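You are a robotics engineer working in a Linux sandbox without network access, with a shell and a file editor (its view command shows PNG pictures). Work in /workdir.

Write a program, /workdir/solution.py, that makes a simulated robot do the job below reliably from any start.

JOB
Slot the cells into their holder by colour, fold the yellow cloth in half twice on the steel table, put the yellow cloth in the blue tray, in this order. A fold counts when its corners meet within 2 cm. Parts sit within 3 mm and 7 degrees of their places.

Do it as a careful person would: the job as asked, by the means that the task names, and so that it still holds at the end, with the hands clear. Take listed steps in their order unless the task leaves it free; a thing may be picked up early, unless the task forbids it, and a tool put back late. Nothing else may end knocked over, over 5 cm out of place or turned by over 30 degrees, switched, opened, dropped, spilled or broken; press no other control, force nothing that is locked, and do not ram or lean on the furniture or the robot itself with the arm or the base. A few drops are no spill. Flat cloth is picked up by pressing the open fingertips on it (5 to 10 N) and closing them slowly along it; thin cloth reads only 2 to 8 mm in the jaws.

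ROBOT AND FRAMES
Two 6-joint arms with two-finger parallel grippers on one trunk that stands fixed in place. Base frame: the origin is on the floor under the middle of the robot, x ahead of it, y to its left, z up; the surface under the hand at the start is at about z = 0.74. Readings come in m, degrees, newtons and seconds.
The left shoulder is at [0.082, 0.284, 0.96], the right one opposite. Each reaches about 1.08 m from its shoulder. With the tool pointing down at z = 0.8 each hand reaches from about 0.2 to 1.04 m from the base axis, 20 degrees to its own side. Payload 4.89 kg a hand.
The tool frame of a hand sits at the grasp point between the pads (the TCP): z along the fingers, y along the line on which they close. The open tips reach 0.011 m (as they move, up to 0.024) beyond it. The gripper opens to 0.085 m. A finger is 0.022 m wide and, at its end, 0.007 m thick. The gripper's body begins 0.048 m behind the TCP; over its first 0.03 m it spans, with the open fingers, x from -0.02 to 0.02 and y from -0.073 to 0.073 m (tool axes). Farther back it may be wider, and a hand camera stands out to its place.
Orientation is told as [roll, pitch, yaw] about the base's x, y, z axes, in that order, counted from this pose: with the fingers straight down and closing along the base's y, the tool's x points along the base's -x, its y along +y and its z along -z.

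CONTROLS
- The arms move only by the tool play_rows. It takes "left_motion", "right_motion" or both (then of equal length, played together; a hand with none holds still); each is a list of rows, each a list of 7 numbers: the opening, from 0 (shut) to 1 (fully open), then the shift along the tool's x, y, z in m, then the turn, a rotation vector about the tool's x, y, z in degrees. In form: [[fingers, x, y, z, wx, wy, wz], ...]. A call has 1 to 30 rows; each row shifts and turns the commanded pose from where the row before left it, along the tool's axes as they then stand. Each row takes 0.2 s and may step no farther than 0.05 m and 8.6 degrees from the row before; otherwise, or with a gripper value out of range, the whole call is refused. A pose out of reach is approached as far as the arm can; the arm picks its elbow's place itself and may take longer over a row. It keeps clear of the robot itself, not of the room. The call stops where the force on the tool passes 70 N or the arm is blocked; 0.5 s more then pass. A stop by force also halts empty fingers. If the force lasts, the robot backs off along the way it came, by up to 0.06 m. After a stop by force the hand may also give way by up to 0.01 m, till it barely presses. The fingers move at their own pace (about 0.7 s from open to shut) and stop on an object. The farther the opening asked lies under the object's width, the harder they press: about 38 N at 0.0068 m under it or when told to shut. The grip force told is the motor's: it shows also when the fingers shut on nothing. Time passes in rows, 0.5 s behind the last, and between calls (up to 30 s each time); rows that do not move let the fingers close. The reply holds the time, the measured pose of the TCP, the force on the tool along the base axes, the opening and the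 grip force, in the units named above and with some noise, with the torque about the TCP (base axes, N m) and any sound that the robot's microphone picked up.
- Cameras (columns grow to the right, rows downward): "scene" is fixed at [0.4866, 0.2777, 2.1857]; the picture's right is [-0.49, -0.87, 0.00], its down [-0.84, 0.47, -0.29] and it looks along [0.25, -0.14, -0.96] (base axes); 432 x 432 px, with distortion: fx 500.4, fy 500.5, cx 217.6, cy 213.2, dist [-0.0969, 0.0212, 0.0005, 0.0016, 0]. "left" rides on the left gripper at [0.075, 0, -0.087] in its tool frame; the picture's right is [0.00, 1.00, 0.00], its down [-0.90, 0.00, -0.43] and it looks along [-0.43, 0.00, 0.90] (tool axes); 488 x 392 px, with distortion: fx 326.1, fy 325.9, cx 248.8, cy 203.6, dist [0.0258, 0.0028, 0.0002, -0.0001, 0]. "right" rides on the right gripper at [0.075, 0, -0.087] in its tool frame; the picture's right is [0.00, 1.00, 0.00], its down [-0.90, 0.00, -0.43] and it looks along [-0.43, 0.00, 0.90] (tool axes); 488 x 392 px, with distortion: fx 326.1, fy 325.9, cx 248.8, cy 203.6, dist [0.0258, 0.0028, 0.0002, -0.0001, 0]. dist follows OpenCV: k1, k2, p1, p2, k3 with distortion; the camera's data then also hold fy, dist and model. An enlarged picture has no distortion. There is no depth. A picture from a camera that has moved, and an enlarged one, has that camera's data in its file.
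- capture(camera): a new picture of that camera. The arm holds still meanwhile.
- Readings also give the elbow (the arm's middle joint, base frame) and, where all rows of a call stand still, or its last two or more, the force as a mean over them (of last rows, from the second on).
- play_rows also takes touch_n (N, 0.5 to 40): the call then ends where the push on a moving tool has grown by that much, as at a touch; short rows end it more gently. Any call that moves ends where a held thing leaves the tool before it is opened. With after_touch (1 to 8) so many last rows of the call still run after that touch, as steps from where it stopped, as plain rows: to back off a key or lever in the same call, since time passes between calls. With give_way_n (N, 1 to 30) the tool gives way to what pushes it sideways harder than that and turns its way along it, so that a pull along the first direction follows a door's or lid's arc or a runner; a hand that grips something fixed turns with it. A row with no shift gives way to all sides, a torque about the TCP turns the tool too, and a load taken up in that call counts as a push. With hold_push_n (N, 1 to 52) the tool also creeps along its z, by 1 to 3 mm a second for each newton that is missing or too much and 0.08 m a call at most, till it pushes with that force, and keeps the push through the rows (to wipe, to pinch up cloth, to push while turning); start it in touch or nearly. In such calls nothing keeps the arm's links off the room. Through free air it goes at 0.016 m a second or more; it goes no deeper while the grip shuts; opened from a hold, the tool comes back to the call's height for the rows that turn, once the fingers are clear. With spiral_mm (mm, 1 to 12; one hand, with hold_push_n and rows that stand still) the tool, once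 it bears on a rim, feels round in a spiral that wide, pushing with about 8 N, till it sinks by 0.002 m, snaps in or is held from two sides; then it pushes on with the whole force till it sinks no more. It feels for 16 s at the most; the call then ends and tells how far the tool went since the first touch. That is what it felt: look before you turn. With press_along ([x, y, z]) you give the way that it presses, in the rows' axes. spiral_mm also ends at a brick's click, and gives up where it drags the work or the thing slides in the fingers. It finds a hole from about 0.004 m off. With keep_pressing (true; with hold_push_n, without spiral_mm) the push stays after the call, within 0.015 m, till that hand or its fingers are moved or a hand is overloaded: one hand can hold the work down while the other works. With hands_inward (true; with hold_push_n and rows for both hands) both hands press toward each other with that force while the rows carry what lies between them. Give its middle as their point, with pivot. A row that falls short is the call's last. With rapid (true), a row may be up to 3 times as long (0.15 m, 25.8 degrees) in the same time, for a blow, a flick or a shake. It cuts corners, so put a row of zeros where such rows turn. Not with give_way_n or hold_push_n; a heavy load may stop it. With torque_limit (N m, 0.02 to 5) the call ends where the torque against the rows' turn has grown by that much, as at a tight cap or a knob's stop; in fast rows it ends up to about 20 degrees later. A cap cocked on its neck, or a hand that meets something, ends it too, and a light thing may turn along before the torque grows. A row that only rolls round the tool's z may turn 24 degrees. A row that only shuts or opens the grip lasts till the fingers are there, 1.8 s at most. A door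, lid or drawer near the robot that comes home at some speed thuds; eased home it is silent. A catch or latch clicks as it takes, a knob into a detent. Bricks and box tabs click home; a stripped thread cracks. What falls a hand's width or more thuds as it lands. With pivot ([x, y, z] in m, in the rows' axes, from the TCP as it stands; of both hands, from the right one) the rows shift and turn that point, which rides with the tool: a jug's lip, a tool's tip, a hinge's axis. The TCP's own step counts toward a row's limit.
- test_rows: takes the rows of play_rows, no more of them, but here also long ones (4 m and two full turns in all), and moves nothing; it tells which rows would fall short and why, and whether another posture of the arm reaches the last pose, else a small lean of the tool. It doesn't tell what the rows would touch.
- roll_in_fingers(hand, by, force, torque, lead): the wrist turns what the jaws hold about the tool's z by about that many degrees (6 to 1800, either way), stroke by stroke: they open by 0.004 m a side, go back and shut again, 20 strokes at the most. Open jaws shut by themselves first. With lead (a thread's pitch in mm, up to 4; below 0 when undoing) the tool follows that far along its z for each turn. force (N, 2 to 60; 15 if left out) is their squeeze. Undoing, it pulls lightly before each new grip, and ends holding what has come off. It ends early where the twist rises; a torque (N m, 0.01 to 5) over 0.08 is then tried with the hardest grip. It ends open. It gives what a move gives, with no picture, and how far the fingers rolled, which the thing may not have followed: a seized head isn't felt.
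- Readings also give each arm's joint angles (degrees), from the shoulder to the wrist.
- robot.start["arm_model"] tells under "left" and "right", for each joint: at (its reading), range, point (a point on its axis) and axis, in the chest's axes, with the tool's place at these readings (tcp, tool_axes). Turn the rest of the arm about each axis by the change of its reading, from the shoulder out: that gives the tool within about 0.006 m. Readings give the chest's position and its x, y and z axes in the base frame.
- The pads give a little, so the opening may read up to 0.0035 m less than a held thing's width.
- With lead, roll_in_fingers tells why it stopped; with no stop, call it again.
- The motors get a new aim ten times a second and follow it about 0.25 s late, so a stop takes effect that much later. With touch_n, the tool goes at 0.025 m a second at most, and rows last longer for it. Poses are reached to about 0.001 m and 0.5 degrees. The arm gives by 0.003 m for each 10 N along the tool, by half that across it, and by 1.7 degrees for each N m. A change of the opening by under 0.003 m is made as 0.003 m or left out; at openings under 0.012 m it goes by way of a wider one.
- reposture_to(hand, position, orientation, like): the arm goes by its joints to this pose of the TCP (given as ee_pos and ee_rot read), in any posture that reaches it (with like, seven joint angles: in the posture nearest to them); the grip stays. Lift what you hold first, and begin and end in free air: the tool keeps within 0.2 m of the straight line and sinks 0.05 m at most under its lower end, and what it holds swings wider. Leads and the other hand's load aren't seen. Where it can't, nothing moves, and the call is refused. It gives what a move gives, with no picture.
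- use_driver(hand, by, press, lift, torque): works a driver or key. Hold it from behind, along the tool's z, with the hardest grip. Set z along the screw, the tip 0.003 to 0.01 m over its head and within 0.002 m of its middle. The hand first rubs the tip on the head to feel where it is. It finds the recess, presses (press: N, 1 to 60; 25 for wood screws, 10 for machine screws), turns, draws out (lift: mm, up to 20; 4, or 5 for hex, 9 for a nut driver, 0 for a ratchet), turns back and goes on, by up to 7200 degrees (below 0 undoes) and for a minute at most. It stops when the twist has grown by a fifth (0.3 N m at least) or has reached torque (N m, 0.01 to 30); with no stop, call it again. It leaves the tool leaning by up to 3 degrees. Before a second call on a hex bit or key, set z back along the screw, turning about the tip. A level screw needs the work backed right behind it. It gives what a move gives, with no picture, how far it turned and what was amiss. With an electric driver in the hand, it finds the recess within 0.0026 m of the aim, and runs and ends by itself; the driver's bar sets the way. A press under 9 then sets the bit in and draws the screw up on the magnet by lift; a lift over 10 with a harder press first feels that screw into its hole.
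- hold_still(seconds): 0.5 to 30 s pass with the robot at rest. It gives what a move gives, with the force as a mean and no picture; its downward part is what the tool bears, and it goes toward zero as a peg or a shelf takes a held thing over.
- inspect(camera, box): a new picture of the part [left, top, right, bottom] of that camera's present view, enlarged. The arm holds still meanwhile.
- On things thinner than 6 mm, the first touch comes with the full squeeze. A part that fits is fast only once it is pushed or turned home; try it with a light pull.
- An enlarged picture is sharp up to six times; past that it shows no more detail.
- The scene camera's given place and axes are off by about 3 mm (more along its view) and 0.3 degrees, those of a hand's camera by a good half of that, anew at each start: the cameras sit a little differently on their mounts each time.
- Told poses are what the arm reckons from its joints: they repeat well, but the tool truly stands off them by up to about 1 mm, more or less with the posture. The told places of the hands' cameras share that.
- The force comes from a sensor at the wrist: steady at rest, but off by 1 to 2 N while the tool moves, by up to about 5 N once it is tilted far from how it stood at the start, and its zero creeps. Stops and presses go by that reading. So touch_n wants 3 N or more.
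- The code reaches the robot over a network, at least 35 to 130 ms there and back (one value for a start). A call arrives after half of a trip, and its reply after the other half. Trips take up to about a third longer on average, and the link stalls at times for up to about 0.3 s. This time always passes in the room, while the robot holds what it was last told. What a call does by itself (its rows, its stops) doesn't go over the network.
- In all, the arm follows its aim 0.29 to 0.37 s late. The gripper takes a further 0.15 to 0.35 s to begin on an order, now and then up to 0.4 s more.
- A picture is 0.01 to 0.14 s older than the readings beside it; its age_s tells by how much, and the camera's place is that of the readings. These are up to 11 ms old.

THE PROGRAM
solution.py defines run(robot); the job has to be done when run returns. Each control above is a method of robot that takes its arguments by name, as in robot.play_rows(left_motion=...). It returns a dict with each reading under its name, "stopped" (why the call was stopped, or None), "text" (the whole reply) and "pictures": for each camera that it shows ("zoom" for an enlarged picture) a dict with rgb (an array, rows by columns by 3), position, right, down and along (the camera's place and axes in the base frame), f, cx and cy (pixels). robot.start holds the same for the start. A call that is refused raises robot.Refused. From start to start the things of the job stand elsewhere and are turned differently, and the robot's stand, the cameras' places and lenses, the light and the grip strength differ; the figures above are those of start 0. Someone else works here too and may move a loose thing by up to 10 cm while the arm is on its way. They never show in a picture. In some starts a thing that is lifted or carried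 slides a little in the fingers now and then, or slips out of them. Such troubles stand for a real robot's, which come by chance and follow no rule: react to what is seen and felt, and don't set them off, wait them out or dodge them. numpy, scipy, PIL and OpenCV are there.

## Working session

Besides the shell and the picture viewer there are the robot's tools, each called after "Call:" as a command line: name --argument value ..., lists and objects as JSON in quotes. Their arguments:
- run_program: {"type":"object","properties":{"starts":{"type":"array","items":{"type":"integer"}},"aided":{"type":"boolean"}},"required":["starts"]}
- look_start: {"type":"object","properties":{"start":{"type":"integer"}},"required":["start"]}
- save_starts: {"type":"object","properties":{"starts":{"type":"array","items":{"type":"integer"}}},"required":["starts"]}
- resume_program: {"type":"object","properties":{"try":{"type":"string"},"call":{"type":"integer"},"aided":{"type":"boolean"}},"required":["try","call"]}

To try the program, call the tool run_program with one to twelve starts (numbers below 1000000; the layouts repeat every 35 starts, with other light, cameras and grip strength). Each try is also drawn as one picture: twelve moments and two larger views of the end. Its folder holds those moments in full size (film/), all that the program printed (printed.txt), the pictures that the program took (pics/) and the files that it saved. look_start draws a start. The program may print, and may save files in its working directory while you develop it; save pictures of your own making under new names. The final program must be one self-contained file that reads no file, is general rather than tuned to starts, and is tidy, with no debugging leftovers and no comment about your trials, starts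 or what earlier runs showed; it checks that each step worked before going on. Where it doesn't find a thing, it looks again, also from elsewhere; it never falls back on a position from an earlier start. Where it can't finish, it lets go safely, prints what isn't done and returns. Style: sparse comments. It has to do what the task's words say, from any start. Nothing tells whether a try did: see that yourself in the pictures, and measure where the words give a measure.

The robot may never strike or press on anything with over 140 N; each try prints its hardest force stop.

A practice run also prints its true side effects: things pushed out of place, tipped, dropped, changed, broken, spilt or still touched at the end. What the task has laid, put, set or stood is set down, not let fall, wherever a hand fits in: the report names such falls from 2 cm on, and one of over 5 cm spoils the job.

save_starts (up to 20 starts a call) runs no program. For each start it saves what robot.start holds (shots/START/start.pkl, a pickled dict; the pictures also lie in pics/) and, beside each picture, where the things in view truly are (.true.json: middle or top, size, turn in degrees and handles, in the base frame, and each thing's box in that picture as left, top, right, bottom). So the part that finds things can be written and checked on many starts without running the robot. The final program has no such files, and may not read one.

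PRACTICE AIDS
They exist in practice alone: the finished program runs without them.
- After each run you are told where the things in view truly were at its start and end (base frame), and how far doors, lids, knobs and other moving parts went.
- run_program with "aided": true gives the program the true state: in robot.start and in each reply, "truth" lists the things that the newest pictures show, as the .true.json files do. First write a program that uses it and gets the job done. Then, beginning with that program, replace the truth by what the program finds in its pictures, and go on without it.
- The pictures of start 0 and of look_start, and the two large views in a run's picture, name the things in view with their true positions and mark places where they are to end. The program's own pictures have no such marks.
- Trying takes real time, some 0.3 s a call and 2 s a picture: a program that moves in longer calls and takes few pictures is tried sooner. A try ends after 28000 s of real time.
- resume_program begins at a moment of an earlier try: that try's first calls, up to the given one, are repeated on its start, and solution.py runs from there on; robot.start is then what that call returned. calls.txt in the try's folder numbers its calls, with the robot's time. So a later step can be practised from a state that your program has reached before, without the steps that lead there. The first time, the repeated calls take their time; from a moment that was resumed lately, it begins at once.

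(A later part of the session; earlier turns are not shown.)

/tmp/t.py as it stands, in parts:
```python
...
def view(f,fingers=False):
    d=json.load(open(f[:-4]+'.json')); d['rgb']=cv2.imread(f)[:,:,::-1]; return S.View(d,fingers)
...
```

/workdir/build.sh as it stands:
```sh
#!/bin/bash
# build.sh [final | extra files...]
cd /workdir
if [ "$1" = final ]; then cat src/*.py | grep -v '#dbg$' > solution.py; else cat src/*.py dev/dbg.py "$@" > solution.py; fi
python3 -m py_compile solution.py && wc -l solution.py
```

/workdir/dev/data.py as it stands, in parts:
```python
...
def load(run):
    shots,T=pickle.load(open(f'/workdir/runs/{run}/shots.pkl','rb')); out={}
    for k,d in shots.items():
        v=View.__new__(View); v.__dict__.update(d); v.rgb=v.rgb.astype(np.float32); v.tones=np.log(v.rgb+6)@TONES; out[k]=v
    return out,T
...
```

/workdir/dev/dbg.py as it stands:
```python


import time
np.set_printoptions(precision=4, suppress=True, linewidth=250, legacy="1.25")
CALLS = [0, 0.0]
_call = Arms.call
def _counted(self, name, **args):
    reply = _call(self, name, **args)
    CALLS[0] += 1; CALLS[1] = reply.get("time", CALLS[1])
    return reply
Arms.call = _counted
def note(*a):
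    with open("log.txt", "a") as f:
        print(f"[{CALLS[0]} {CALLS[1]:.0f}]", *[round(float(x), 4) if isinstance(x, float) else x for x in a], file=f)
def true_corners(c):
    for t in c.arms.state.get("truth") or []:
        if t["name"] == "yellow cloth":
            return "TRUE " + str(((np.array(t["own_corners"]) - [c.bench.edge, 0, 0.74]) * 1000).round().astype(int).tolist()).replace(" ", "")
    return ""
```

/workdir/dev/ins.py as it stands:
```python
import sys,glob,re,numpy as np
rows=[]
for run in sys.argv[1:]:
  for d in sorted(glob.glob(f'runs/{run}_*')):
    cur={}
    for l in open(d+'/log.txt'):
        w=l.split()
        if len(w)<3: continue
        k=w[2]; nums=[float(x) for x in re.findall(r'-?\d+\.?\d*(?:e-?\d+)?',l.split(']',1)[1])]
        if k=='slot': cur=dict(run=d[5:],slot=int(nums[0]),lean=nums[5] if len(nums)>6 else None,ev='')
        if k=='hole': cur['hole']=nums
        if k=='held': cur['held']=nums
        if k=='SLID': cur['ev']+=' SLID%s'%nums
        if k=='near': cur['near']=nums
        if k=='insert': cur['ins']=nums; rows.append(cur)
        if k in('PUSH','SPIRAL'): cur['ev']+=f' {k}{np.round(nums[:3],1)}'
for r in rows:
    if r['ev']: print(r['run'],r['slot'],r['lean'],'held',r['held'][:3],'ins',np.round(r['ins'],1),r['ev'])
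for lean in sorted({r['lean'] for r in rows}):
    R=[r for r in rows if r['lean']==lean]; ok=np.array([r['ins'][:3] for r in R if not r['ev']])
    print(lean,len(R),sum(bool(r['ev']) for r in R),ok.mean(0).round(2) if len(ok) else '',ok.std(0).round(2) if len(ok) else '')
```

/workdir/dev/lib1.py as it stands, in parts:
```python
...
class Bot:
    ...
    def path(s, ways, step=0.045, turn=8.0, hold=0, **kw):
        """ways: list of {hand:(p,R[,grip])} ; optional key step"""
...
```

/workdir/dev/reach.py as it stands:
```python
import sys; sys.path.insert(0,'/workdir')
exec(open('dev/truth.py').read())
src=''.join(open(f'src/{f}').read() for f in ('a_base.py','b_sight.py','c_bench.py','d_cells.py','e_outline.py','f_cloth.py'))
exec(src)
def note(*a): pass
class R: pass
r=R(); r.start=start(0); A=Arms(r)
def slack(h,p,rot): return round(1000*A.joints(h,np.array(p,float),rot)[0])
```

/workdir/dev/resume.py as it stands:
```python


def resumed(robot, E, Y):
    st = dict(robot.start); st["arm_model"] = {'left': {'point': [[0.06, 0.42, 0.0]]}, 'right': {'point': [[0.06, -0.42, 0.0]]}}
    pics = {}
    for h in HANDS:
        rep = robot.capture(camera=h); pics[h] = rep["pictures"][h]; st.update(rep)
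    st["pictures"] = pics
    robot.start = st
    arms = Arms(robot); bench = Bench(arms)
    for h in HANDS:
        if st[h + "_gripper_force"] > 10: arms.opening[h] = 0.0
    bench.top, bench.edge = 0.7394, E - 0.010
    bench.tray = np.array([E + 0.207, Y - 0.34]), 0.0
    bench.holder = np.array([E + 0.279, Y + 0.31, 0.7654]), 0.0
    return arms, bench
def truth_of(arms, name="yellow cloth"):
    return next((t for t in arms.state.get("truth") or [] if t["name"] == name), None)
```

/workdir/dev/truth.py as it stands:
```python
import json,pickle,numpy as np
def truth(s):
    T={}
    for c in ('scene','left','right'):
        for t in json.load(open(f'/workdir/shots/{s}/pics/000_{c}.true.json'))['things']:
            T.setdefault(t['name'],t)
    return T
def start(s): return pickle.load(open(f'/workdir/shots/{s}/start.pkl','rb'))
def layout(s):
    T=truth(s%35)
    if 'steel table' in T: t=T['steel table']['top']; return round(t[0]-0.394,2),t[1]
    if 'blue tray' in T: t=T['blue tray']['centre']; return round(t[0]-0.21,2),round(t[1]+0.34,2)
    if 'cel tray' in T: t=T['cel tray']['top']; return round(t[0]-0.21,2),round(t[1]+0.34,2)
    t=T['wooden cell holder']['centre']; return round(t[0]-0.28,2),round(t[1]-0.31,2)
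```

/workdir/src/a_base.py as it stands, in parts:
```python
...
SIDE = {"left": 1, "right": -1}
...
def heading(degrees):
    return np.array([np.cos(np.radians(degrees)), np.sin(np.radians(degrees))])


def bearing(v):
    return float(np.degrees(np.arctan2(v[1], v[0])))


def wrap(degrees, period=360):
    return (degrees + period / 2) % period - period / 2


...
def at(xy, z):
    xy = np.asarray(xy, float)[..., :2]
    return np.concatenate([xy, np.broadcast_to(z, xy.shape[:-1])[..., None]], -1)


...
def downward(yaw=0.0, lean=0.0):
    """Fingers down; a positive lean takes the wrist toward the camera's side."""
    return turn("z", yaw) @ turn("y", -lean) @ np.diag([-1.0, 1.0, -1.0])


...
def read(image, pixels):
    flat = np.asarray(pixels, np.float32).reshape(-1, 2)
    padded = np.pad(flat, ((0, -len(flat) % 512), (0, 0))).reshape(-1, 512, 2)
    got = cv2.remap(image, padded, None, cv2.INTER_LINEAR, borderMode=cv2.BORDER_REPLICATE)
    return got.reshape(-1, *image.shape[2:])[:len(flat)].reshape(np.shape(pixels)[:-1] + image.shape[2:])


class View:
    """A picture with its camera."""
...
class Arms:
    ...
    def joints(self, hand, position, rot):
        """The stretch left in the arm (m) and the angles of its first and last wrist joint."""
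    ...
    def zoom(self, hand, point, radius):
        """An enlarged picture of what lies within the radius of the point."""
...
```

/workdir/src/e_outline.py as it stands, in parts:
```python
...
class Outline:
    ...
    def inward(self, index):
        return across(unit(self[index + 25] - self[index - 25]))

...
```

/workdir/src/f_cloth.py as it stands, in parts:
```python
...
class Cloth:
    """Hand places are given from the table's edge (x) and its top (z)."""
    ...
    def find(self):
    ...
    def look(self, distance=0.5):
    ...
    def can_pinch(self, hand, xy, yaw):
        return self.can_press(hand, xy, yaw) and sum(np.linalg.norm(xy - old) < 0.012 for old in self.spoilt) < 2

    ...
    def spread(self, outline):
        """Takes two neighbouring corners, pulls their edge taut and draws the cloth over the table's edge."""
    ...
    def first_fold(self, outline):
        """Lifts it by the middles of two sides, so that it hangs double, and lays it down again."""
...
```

View /workdir/view/a.png

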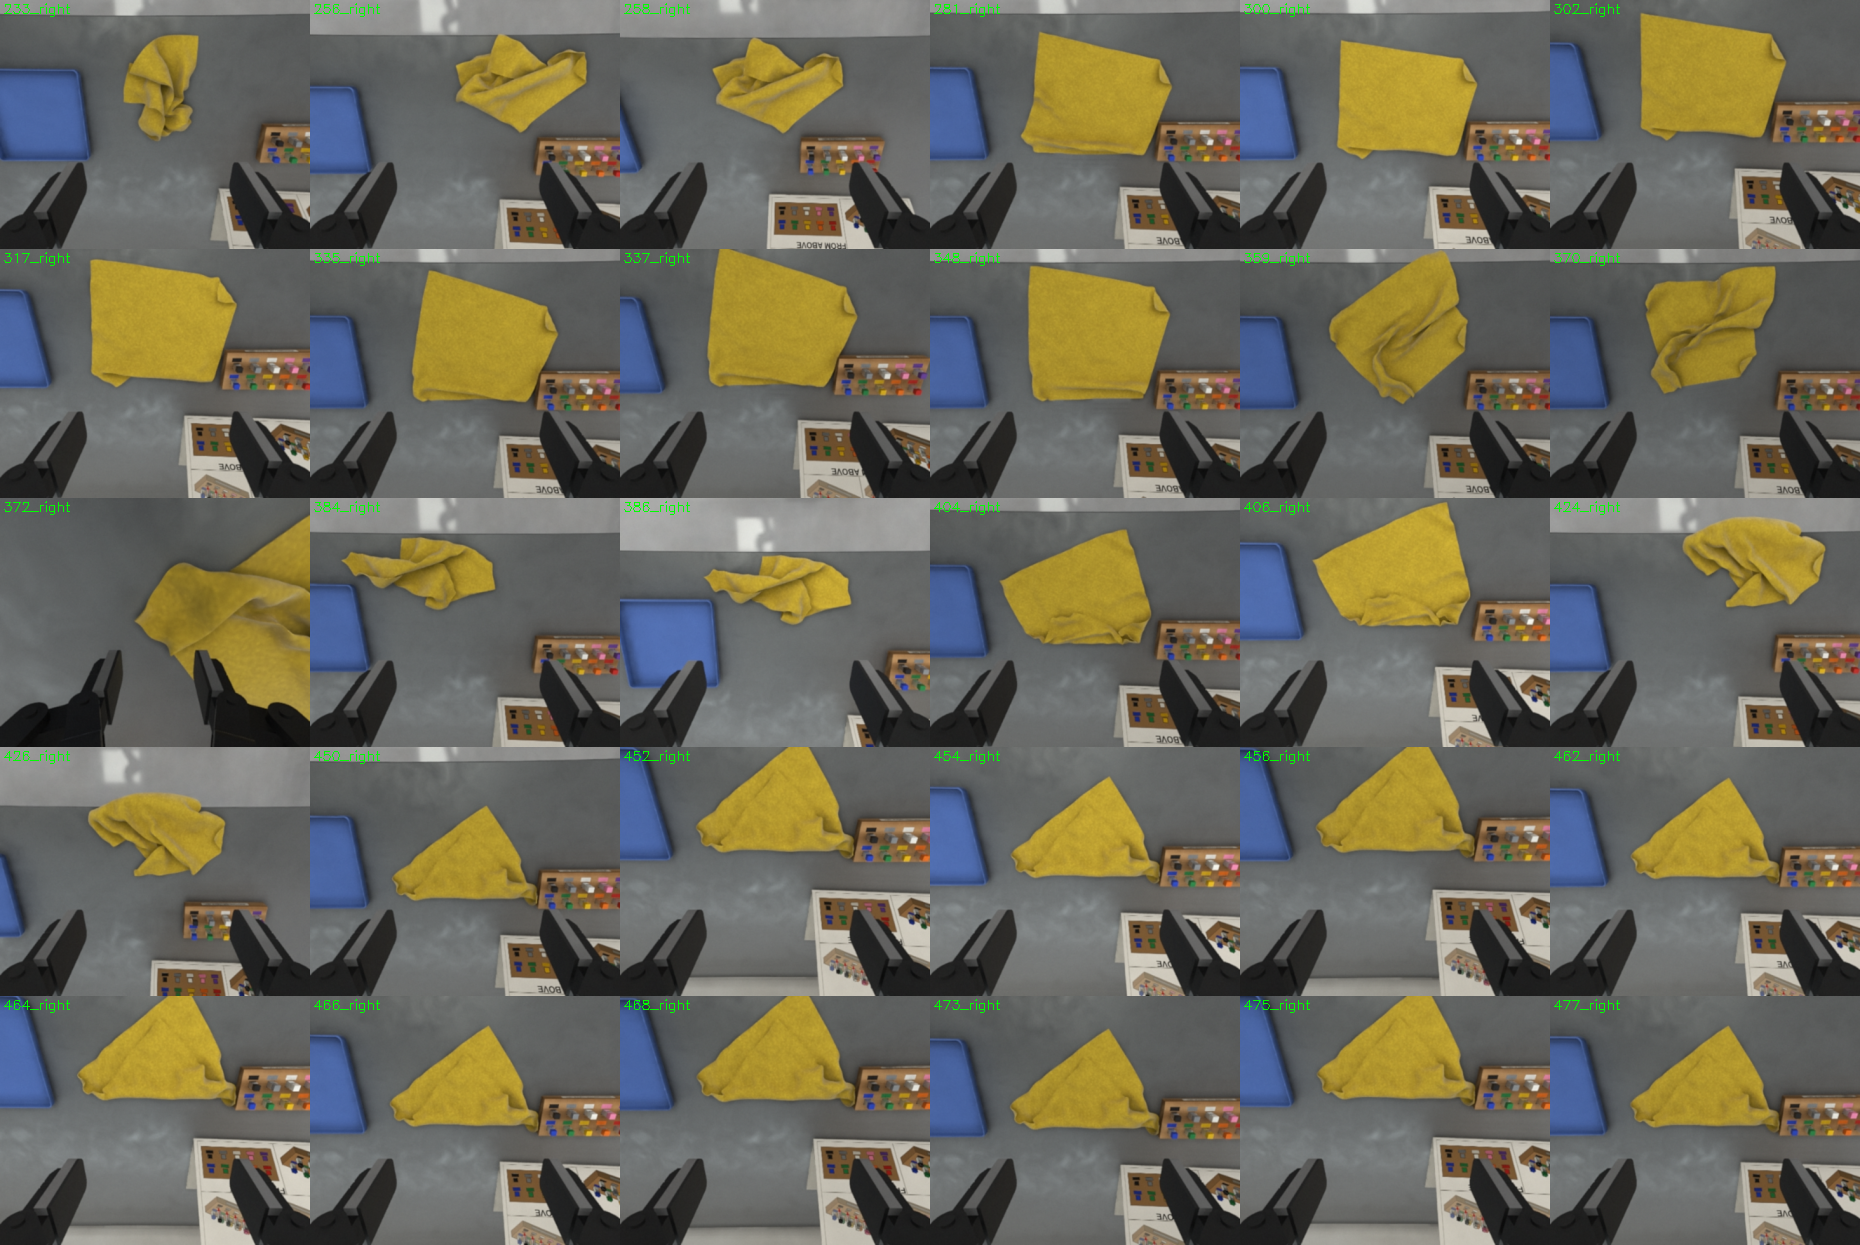

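```bash
cd /workdir && sed -n '/CELLS DONE/,$p' runs/039_start51/log.txt | grep -v "agreed\|stretch" | cut -c1-150 | head -75; cat > dev/looks.py <<'E'
import cv2,glob,os,numpy as np,sys
run,first,last=sys.argv[1],int(sys.argv[2]),int(sys.argv[3]); cols=int(sys.argv[4]) if len(sys.argv)>4 else 6
fs=sorted(glob.glob(f'runs/{run}/pics/*_right.png'),key=lambda f:int(os.path.basename(f).split('_')[0]))
fs=[f for f in fs if first<=int(os.path.basename(f).split('_')[0])<=last]
ims=[]; w=1860//cols
for f in fs[:30]:
    im=cv2.resize(cv2.imread(f),(w,w*392//488),interpolation=cv2.INTER_AREA); cv2.putText(im,os.path.basename(f)[:-4],(3,13),0,0.45,(0,255,0),1); ims.append(im)
while len(ims)%cols: ims.append(0*ims[0])
cv2.imwrite('view/a.png',np.vstack([np.hstack(ims[i:i+cols]) for i in range(0,len(ims),cols)]))
E
python3 dev/looks.py 039_start51 234 999; python3 dev/ins.py 039 | grep "start51\|^[0-9.]* "
```

```text
[187 308] CELLS DONE
[199 328] edge 0.5694
[203 336] look [ 0.1873 -0.0429] [0.2471 0.1743] -23.3255 0.6772 
[203 336]   halfway 0.1056 [0.0085, 0.0213, 0.025] [-0.101, 0.309] 0.294
[203 336] spread {'left': (array([0.6925, 0.0568]), -169.20160247377413, -90), 'right': (array([ 0.7537, -0.1137]), 27.133720775029758, -90)} [(array(
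[208 350]   widths [0.0024, 0.0012]
[213 357] TROUBLE stopped in row 14 (right hand): the held thing left the tool; the commanded pose is now the measured one
[223 381] look [0.0827 0.1255] [0.2065 0.2754] -25.0817 0.6496 
[225 383] look [0.0864 0.1226] [0.2059 0.2754] -26.0129 0.6537 
[225 383]   halfway 0.188 [0.028, 0.0193, 0.0258] [-0.678, 0.735] 0.3737
[225 383] spread {'left': (array([0.7546, 0.1445]), -85.09440895348166, -90), 'right': (array([ 0.6504, -0.0008]), -23.26171831154582, 90)} [(array([ 
[230 399]   widths [0.006, 0.0039]
[233 405]   widths [0.0033, 0.0039]
[234 410]   widths [0.0033, 0.0039]
[238 420] look [0.2117 0.0043] [0.2533 0.2716] -11.8896 0.8618 
[240 421] look [0.2122 0.004 ] [0.2527 0.2721] -11.6212 0.8612 
[240 421]   halfway 0.2367 [0.014, 0.0112, 0.0044] [0.028, 0.081] 0.597
[240 421] spread {'left': (array([0.8738, 0.0976]), -57.97845123452635, -90), 'right': (array([ 0.8605, -0.1168]), 55.36281330044275, 90)} [(array([ 0
[245 436]   widths [0.0069, 0.0036]
[248 441]   widths [0.0033, 0.0033]
[252 450]   widths [0.0033, 0.0033]
[256 460] look [0.2119 0.0059] [0.2505 0.3134] -10.6632 0.8982 
[258 461] look [0.2122 0.0061] [0.2503 0.3134] -10.647 0.8979 
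[258 461]   halfway 0.3059 [0.0092, 0.0097, 0.0008] [-0.05, -0.018] 0.7098
[258 461] spread {'left': (array([0.717 , 0.1554]), -142.37431888895395, -90), 'right': (array([ 0.652 , -0.1086]), 125.96062719846194, 90)} [(array([
[263 473]   widths [0.0024, 0.0]
[263 473] TROUBLE it is not in the fingers
[272 493] look [0.2048 0.0159] [0.2493 0.3176] -8.4811 0.9087 
[272 493]   halfway 0.3061 [0.0101, 0.0076, 0.0028] [-0.02, -0.048] 0.725
[272 493] spread {'left': (array([0.7088, 0.1546]), -159.521392406289, -90), 'right': (array([ 0.6495, -0.107 ]), 127.12934956802934, 90)} [(array([ 0
[277 506]   widths [0.0027, 0.0]
[277 506] TROUBLE it is not in the fingers
[286 527] look [0.2053 0.0267] [0.2563 0.3166] -8.4868 0.8994 
[286 527]   halfway 0.2916 [0.0159, 0.012, 0.0037] [0.082, -0.018] 0.7354
[286 527] spread {'left': (array([0.7023, 0.1536]), -148.85233474603376, -90), 'right': (array([ 0.6481, -0.0944]), 132.5236046701219, 90)} [(array([ 
[291 538]   widths [0.0027, 0.0]
[291 538] TROUBLE it is not in the fingers
[300 558] look [0.201  0.0352] [0.2681 0.3185] -6.7368 0.9011 
[300 558]   halfway 0.2949 [0.0182, 0.0123, 0.0023] [0.098, -0.055] 0.7754
[300 558] spread {'left': (array([0.6952, 0.1616]), -147.94995675105602, -90), 'right': (array([ 0.6398, -0.0904]), 129.717376627185, 90)} [(array([ 0
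[305 571]   widths [0.0027, 0.0]
[305 571] TROUBLE it is not in the fingers
[314 592] look [0.1989 0.0421] [0.2763 0.3176] -7.2479 0.9001 
[314 592]   halfway 0.2762 [0.0195, 0.0142, 0.0028] [0.195, -0.047] 0.796
[314 592] spread {'left': (array([0.7408, 0.1828]), -158.68805374648255, -90), 'right': (array([ 0.6332, -0.081 ]), 132.84833052551758, 90)} [(array([
[319 603]   widths [0.0027, 0.0]
[319 603] TROUBLE it is not in the fingers
[328 623] look [0.1991 0.0428] [0.2919 0.3219] -7.4137 0.8665 
[328 623]   halfway 0.2622 [0.0048, 0.0118, 0.0041] [0.294, -0.069] 0.8206
[328 623] spread None [(array([ 0.615, -0.099]), 0.99), (array([0.926, 0.173]), 0.81), (array([0.675, 0.185]), 0.03), (array([0.644, 0.161]), 0.04)]
[328 623] bring [-0.0391 -0.0428] 6.4232
[328 623] slide right [0.7585 0.0428] 86.7884 [ 0.7195 -0.0011] 6.4232
[338 642] look [0.1635 0.013 ] [0.3128 0.306 ] -0.0731 0.8459 
[338 642]   halfway 0.2781 [0.0195, 0.0106, 0.0026] [0.18, -0.178] 0.8161
[338 642] spread {'left': (array([0.6288, 0.1173]), -147.43068249524399, -90), 'right': (array([ 0.6058, -0.1196]), 142.37500896991313, 90)} [(array([
[343 660]   widths [0.0027, 0.0072]
[345 664]   widths [0.0027, 0.0021]
[350 672]   widths [0.0027, 0.0021]
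[354 683] look [0.1746 0.0321] [0.3139 0.3184] -6.1398 0.934 
[354 683]   halfway 0.3065 [0.002, 0.0017, 0.001] [0.004, 0.02] 0.9408
[354 683] first {'left': (array([0.7623, 0.1725]), -95.90615019239031), 'right': (array([ 0.7312, -0.106 ]), 84.09384980760969)}
[359 693]   widths [0.0024, 0.0024]
[360 697]   widths [0.0024, 0.0024]
[361 701]   widths [0.0024, 0.0024]
[365 711] look [ 0.1182 -0.0015] [0.1597 0.322 ] 0.4018 0.9723 
[365 711]   ends [[0.1947 0.158 ]
 [0.0379 0.1577]] -89.4912 [0.3174 0.3179]
[365 711] slide right [ 0.6871 -0.001 ] -44.7456 [0.7032261823337477, 0.0] 89.4912
[373 727] look [0.138  0.0004] [0.315  0.1591] -1.0918 0.9659 
[373 727]   ends [[-0.0222  0.0812]
 [-0.0289 -0.0737]] -1.2969 [0.3174 0.3179]
[373 727] fold 0.0037 [0.0222 0.0289]
[376 736]   under [array([-2.2, -0.7, -4.6]), array([ 4.9, -1.2,  1.1])]
[377 738]   widths [0.0027, 0.0036]
[378 742]   widths [0.0024, 0.0033]
039_start51 1 0.0 held [-0.0029, -0.0007, 0.5204] ins [-0.5 -0.4 -0.1 -0.1 -0.3  0.9]  PUSH[-0.5 -0.3 -0.1] SPIRAL[ -1.   -2.1 -18. ]
039_start51 2 0.0 held [-0.003, 0.0007, 0.4986] ins [-0.2 -0.6 -0.3 -0.6  0.   1.1]  PUSH[ 0.  -0.6 -0.3] SPIRAL[ -0.4  -3.5 -18.2]
039_start51 3 0.0 held [-0.003, -0.0007, 0.6271] ins [ 0.3 -0.1 -0.1 -0.6 -0.2  0.9]  PUSH[ 0.3 -0.2 -0.2] SPIRAL[  1.1  -3.6 -18. ]
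039_start51 4 0.0 held [-0.0028, 0.0007, 0.6061] ins [ 0.3  0.5  0.1  0.  -0.6  0.8]  PUSH[0.4 0.5 0.1] SPIRAL[ -0.8  -1.8 -18.2]
039_start51 5 0.0 held [-0.003, -0.0004, 0.7304] ins [-0.5  0.3 -0.5 -0.2 -0.5  1.3]  PUSH[-0.4  0.2 -0.5] SPIRAL[ -1.8  -1.4 -18.4]
039_start51 6 0.0 held [0.003, 0.0006, 0.5154] ins [-0.7 -0.7 -0.3  0.  -0.6  0.8]  PUSH[-0.7 -0.7 -0.3] SPIRAL[  0.    2.4 -18.2]
039_start51 7 0.0 held [-0.003, 0.0007, 0.3781] ins [-0.5  0.2  0.8  0.4 -0.2  1. ]  PUSH[-0.4  0.2  0.8] SPIRAL[  0.2  -3.  -17. ]
039_start51 8 0.0 held [0.003, 0.0008, 0.5148] ins [-0.5 -0.7 -0.1  0.5 -0.3  0.8]  PUSH[-0.5 -0.8 -0.1] SPIRAL[ -0.    2.7 -17.9]
0.0 118 19 [  0.07  -0.1  -17.93] [0.38 0.36 0.45]
5.0 2 0 [ -0.1   -0.18 -18.25] [0.21 0.21 0.05]
```

View /workdir/view/a.png

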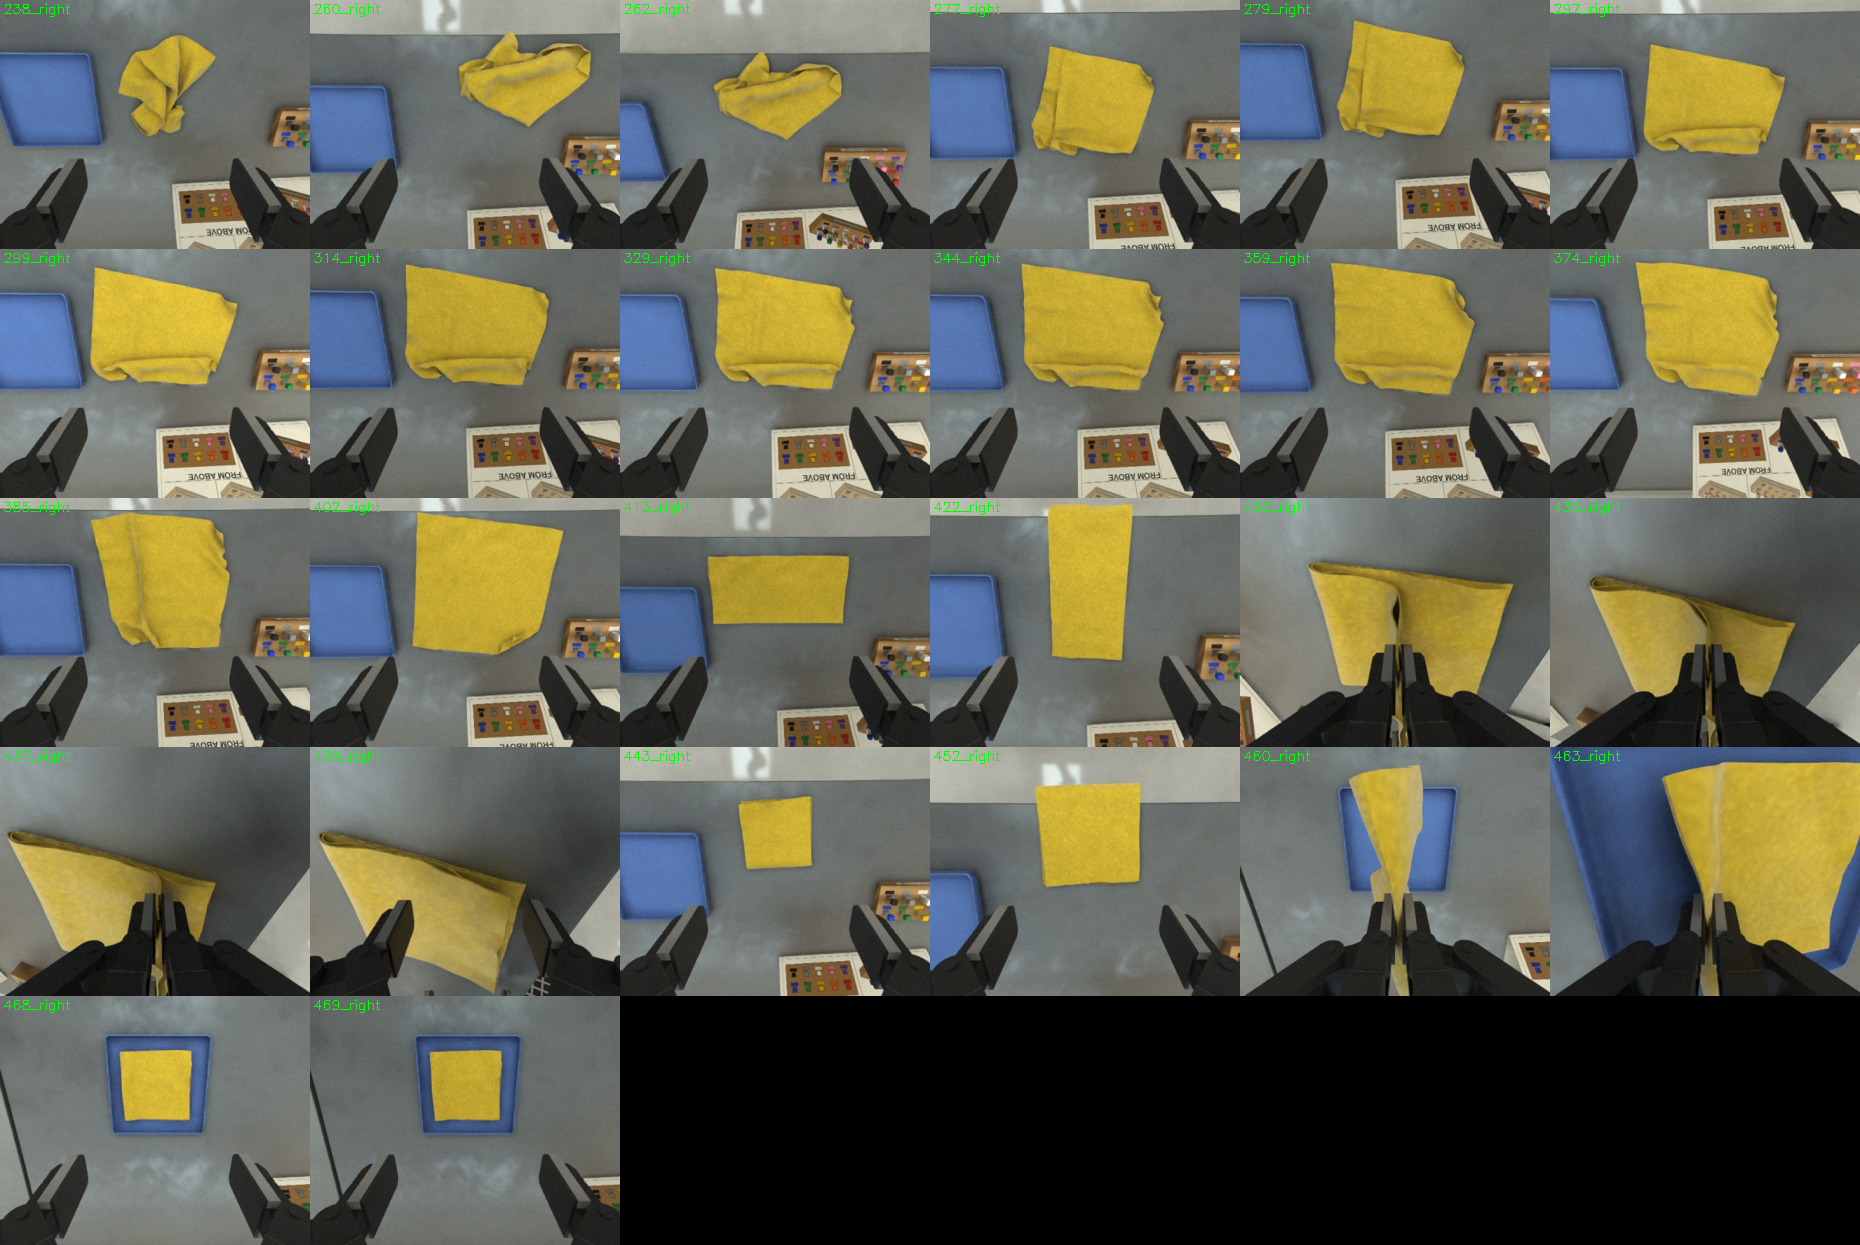

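```bash
cd /workdir && cat > dev/x3.py <<'E'

def corner_grips(self, outline, index, hand, facing):
    b = bearing(outline.inward(index)); sign = SIDE[hand] * (1 if facing == 0 else -1)
    u = heading(b + sign * SKEW)
    xy = outline[index] + (PINCH / 2 + DEPTH) * u + ASIDE * heading(b + sign * (SKEW - 90))
    for final in (-90 * SIDE[hand], 90 * SIDE[hand]):
        yaw = final + wrap(bearing(u) - facing)
        rolls = [self.arms.joints(hand, at(xy, self.bench.top), downward(angle))[2] for angle in (yaw, final)]
        if self.can_pinch(hand, xy, yaw) and abs(rolls[0] - rolls[1]) < 170:
            yield xy, yaw, final
Cloth.corner_grips = corner_grips

def run(robot):
    global PINCH
    arms, bench = resumed(robot, *LAYOUT)
    c = Cloth(arms, bench)
    c.middle = np.array([LAYOUT[0] + 0.18, LAYOUT[1] - 0.05])
    PINCH = WIDE
    try:
        c.spread(c.look())
        PINCH = 0.045
        c.first_fold(c.look())
        c.look()
    except Trouble as t:
        note("TROUBLE", t); arms.look("right"); note("END", true_corners(c))
    print("".join(l[:30] + l[l.find("TRUE"):] if "TRUE" in l else l[:100].rstrip() + "\n" for l in open("log.txt") if " spread " not in l and " first " not in l))
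E
cat > dev/v.sh <<'E'
#!/bin/bash
# v.sh E Y SKEW DEPTH ASIDE WIDE
cd /workdir; echo "LAYOUT=($1,$2); SKEW=$3; DEPTH=$4; ASIDE=$5; WIDE=$6" > /tmp/var.py; ./build.sh dev/resume.py /tmp/var.py dev/${X:-x3}.py
E
chmod +x dev/v.sh; dev/v.sh 0.58 -0.06 45 0.004 0.016 0.04
```

```text
1572 solution.py
```

Call:
resume_program --try "039_start50" --call 195 --aided true

```text
start 50: the program ran to its end; ended at 401 s after 39 calls; force stops 0; side effects: none; picture: runs/040_start50/film.png
truly, at the start (base frame, m): red reference cell middle [0.758, 0.455, 0.764], turned 43.0 degrees; orange reference cell middle [0.743, 0.35, 0.764], turned -54.0 degrees; yellow reference cell middle [0.658, 0.057, 0.764], turned -53.0 degrees; green reference cell middle [0.643, 0.372, 0.764], turned -80.0 degrees; blue reference cell middle [0.685, 0.204, 0.764], turned -175.0 degrees; purple reference cell middle [0.787, 0.371, 0.764], turned 137.0 degrees; pink reference cell middle [0.739, 0.181, 0.764], turned -91.0 degrees; white reference cell middle [0.615, 0.241, 0.764], turned -75.0 degrees; grey reference cell middle [0.721, 0.221, 0.764], turned -35.0 degrees; black reference cell middle [0.676, 0.16, 0.764], turned 75.0 degrees; yellow cloth middle [0.747, -0.101, 0.76], its own corners [[0.751, -0.062, 0.741], [0.824, -0.142, 0.741], [0.753, -0.194, 0.741], [0.609, -0.025, 0.741]], 30% lying open; steel table top [0.974, -0.06, 0.74], turned -90.0 degrees; cel tray top [0.79, -0.4, 0.744], turned -90.0 degrees; wooden cell holder middle [0.86, 0.25, 0.753], turned -90.0 degrees; blue tray middle [0.79, -0.4, 0.751], turned -90.0 degrees
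truly, at the end (base frame, m): red reference cell middle [0.882, 0.329, 0.772], turned -90.0 degrees; orange reference cell middle [0.882, 0.289, 0.772], turned -90.0 degrees; yellow reference cell middle [0.882, 0.249, 0.772], turned -90.0 degrees; green reference cell middle [0.882, 0.209, 0.772], turned -90.0 degrees; blue reference cell middle [0.882, 0.168, 0.772], turned -90.0 degrees; purple reference cell middle [0.84, 0.329, 0.772], turned -90.0 degrees; pink reference cell middle [0.84, 0.289, 0.772], turned -90.0 degrees; white reference cell middle [0.84, 0.249, 0.772], turned -90.0 degrees; grey reference cell middle [0.84, 0.209, 0.772], turned -91.0 degrees; black reference cell middle [0.84, 0.168, 0.772], turned -90.0 degrees; yellow cloth middle [0.685, -0.029, 0.742], its own corners [[0.61, 0.132, 0.743], [0.607, -0.183, 0.741], [0.612, -0.187, 0.741], [0.615, 0.127, 0.741]], 51% lying open; steel table top [0.974, -0.06, 0.74], turned -90.0 degrees; cel tray top [0.79, -0.4, 0.744], turned -90.0 degrees
[3 323] look [ 0.1528 -0.111 ]TRUE [[181,-62,1],[254,-142,1],[183,-194,1],[39,-25,1]]
[5 329]   agreed 0.9342
[8 340]   widths [0.0023, 0.0032]
[12 345]   stretch 0.1962 0.3459
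[13 348]   widths [0.0023, 0.0029]
[21 357]   stretch 0.2812 4.4497
[22 362]   widths [0.0023, 0.0029]
[26 372] look [ 0.17   -0.0181TRUE [[35,150,1],[18,-165,1],[274,-181,4],[287,131,5]]
[26 372]   halfway 0.3123 [0.0015, 0.0015, 0.0007] [-0.012, 0.017] 0.8964
[28 376]   agreed 0.9714
[31 384]   widths [0.0023, 0.0023]
[32 387]   widths [0.0023, 0.0023]
[33 391]   widths [0.0023, 0.0023]
[37 401] look [ 0.1192 -0.0301TRUE [[40,132,3],[37,-183,1],[42,-187,1],[45,127,1]]
```

```bash
cd /workdir && grep -n "held\|hole " runs/039_start51/log.txt | cut -c1-100; python3 - <<'E'
import glob,os,cv2,numpy as np,json
exec(open('dev/reach.py').read())
fs=sorted(glob.glob('runs/039_start51/pics/*zoom.png'),key=lambda f:int(os.path.basename(f).split('_')[0]))
print([os.path.basename(f)[:3] for f in fs])
print(open(fs[2].replace('.png','.json')).read()[:600])
ims=[cv2.imread(f) for f in fs[:12]]
ims=[cv2.resize(i,(400,321)) for i in ims]
cv2.imwrite('view/a.png',np.vstack([np.hstack(ims[i:i+4]) for i in range(0,12,4)]))
E
```

```text
10:[39 60]   hole [0. 0.] 0.872 0.0355
11:[39 60]   held 0.0003 -0.0011 0.7875 0.0123
20:[52 78]   hole [0.0003 0.0003] 0.8647 0.0395
21:[52 78]   held -0.0029 -0.0007 0.5204 0.0123
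25:[56 87]   SPIRAL [ -1.0191  -2.1222 -17.9834] [-0.6 -0.4  1.4] stopped in row 3 (left hand): it s
33:[69 107]   hole [-0.0012  0.0009] 0.8834 0.1232
34:[69 107]   held -0.003 0.0007 0.4986 0.0123
38:[73 117]   SPIRAL [ -0.4204  -3.4993 -18.2029] [-0.3 -0.4  0.6] stopped in row 3 (left hand): it 
46:[86 137]   hole [-0.0009 -0.0005] 0.9086 0.053
47:[86 137]   held -0.003 -0.0007 0.6271 0.0123
51:[90 148]   SPIRAL [  1.0855  -3.5667 -17.9896] [-0.5  0.   1.6] stopped in row 3 (left hand): it 
59:[104 174]   hole [0.0005 0.0001] 0.9127 0.0543
60:[104 174]   held -0.0028 0.0007 0.6061 0.0123
64:[108 183]   SPIRAL [ -0.8424  -1.8282 -18.1984] [-0.6 -0.5  1.4] stopped in row 3 (left hand): it
71:[119 199]   hole [-0.0012 -0.0008] 0.8841 0.0167
72:[119 199]   held -0.003 -0.0004 0.7304 0.0123
76:[123 209]   SPIRAL [ -1.835   -1.4115 -18.3836] [-0.3 -0.7  1.5] stopped in row 3 (left hand): it
83:[134 224]   hole [-0.0016  0.0012] 0.8495 0.0331
84:[134 224]   held 0.003 0.0006 0.5154 0.0123
88:[138 234]   SPIRAL [  0.0339   2.3846 -18.1785] [-0.3 -0.6  1.4] stopped in row 3 (left hand): it
95:[149 249]   hole [0.0004 0.    ] 0.8747 0.0328
96:[149 249]   held -0.003 0.0007 0.3781 0.0123
100:[153 260]   SPIRAL [  0.1838  -3.0216 -17.0089] [ 0.7 -0.6  1.4] stopped in row 3 (left hand): i
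107:[164 275]   hole [-0.0002 -0.0003] 0.8214 0.021
108:[164 275]   held 0.003 0.0008 0.5148 0.0123
112:[168 284]   SPIRAL [ -0.0044   2.6925 -17.9074] [ 0.3 -0.8  1.1] stopped in row 3 (left hand): i
119:[179 299]   hole [0.0003 0.0006] 0.9075 0.0142
120:[179 299]   held 0.0002 -0.0 0.7886 0.0123
141:[213 357] TROUBLE stopped in row 14 (right hand): the held thing left the tool; the commanded po
['039', '041', '048', '055', '058', '064', '074', '076', '079', '085', '094', '097', '099', '105', '115', '118', '121', '127', '137', '139', '145', '154', '156', '162', '171', '173', '179', '188', '190', '195', '204', '206', '212']
{"position": [0.8126, 0.4294, 0.9418], "right": [0.0068, 1.0, -0.0014], "down": [0.9007, -0.0056, 0.4344], "along": [0.4344, -0.0042, -0.9007], "f": 826.4, "cx": 237.1, "cy": 154.3, "age_s": 0.026}
```

View /workdir/view/a.png

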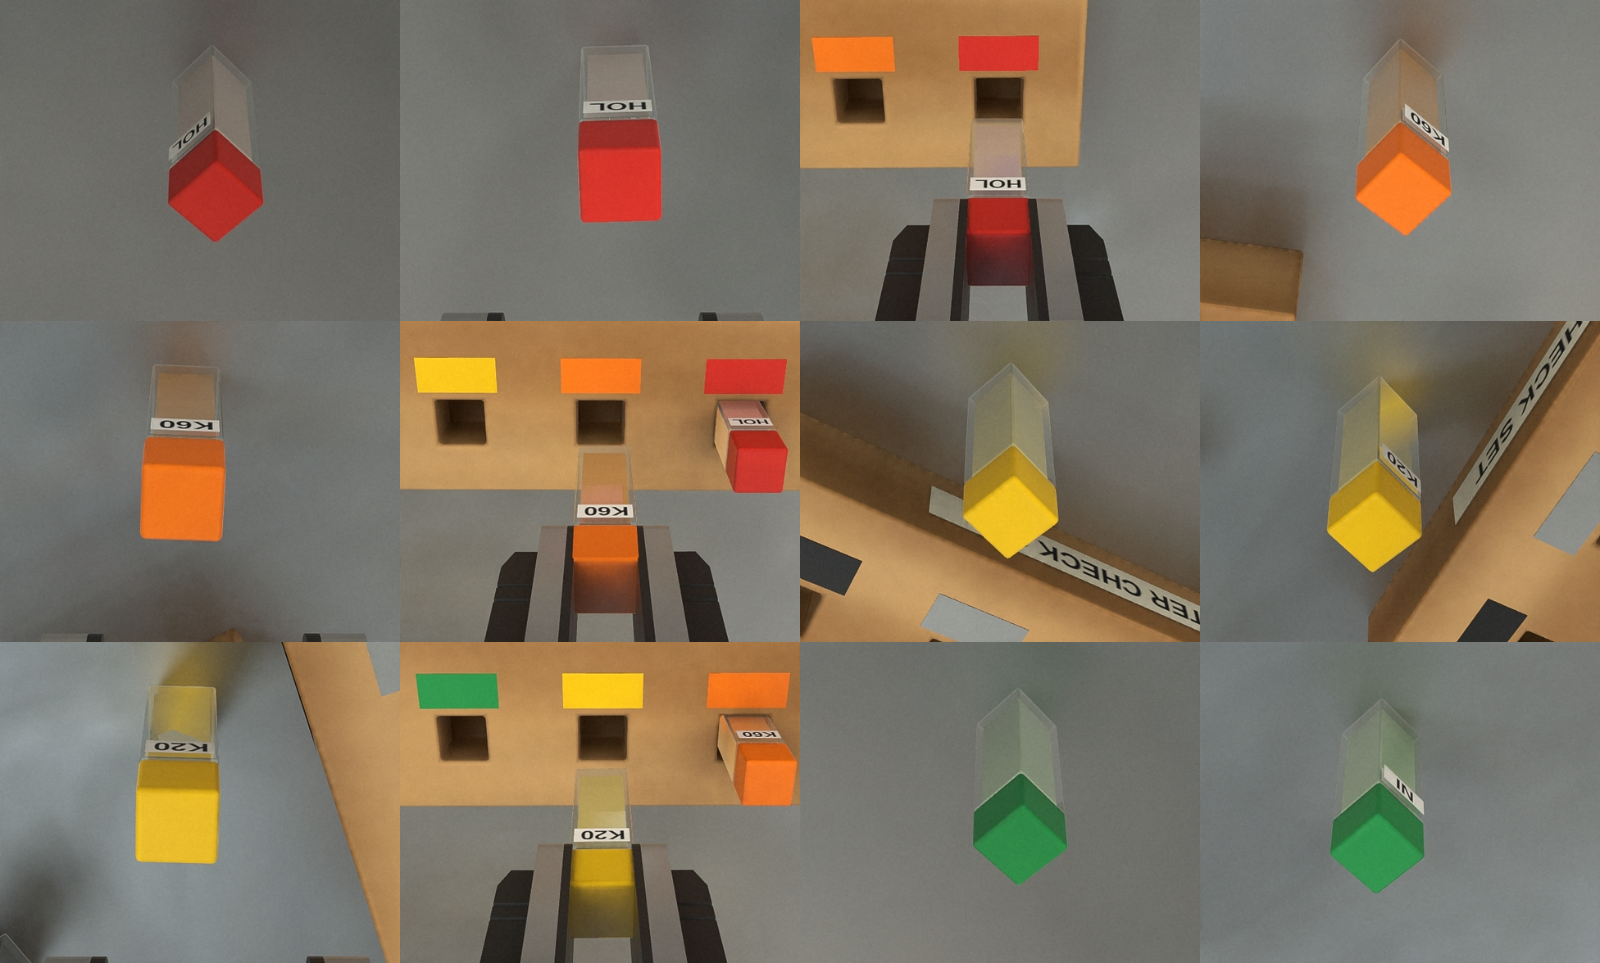

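```bash
cd /workdir && cat > dev/aims.py <<'E'
import glob,os,cv2,json,re,pickle
exec(open('dev/reach.py').read())
def pic(f):
    d=json.load(open(f.replace('.png','.json'))); d['rgb']=cv2.imread(f)[...,::-1]; return d
def aims(run):
    for d in sorted(glob.glob(f'runs/{run}_*')):
        w0=View(pic(d+'/pics/000_left.png'))
        p0=None
        zs=sorted(glob.glob(d+'/pics/*zoom.png'),key=lambda f:int(os.path.basename(f).split('_')[0]))
        calls=[l.split() for l in open(d+'/calls.txt')]
        insp=[int(c[0]) for c in calls if c[-1]=='inspect']
        by=dict(zip(insp,zs))
        for l in open(d+'/log.txt'):
            w=l.split()
            if len(w)>3 and w[2]=='held':
                n=int(w[0][1:]); yield d[5:],n,View(pic(by[n])),w0,[float(x) for x in w[3:]]
def toolpose(view,w0):
    r0=downward()
    rot=view.axes.T@w0.axes@r0
    return rot
E
python3 - <<'E'
exec(open('dev/aims.py').read())
import matplotlib; matplotlib.use('Agg'); import matplotlib.pyplot as plt
E
head -c 400 runs/039_start51/pics/000_left.json; ls runs/039_start51/pics | head -3; python3 -c "
import pickle;s=pickle.load(open('shots/16/start.pkl','rb'));print(s['left_ee_pos'],s['left_ee_rot'],s['pictures']['left']['position'])
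s=pickle.load(open('shots/0/start.pkl','rb'));print(s['left_ee_pos'],s['left_ee_rot'],s['pictures']['left']['position'])"
```

```text
{"position": [0.5319, 0.4425, 1.0965], "right": [0.001, 1.0, 0.0007], "down": [0.9023, -0.0012, 0.431], "along": [0.431, 0.0002, -0.9023], "f": 326.1, "cx": 248.8, "cy": 203.6, "fy": 325.9, "dist": [0.0258, 0.0028, 0.0002, -0.0001, 0], "model": "radial", "age_s": 0.037}000_left.json
000_left.png
000_right.json
[0.5167, 0.394, 1.063] [0.0, 0.0, 0.0] [0.4417 0.3937 1.1512]
[0.6749, 0.382, 1.0841] [0.0, 0.0, 0.0] [0.6002 0.3827 1.1723]Traceback (most recent call last):
  File "<stdin>", line 2, in <module>
ModuleNotFoundError: No module named 'matplotlib'
```

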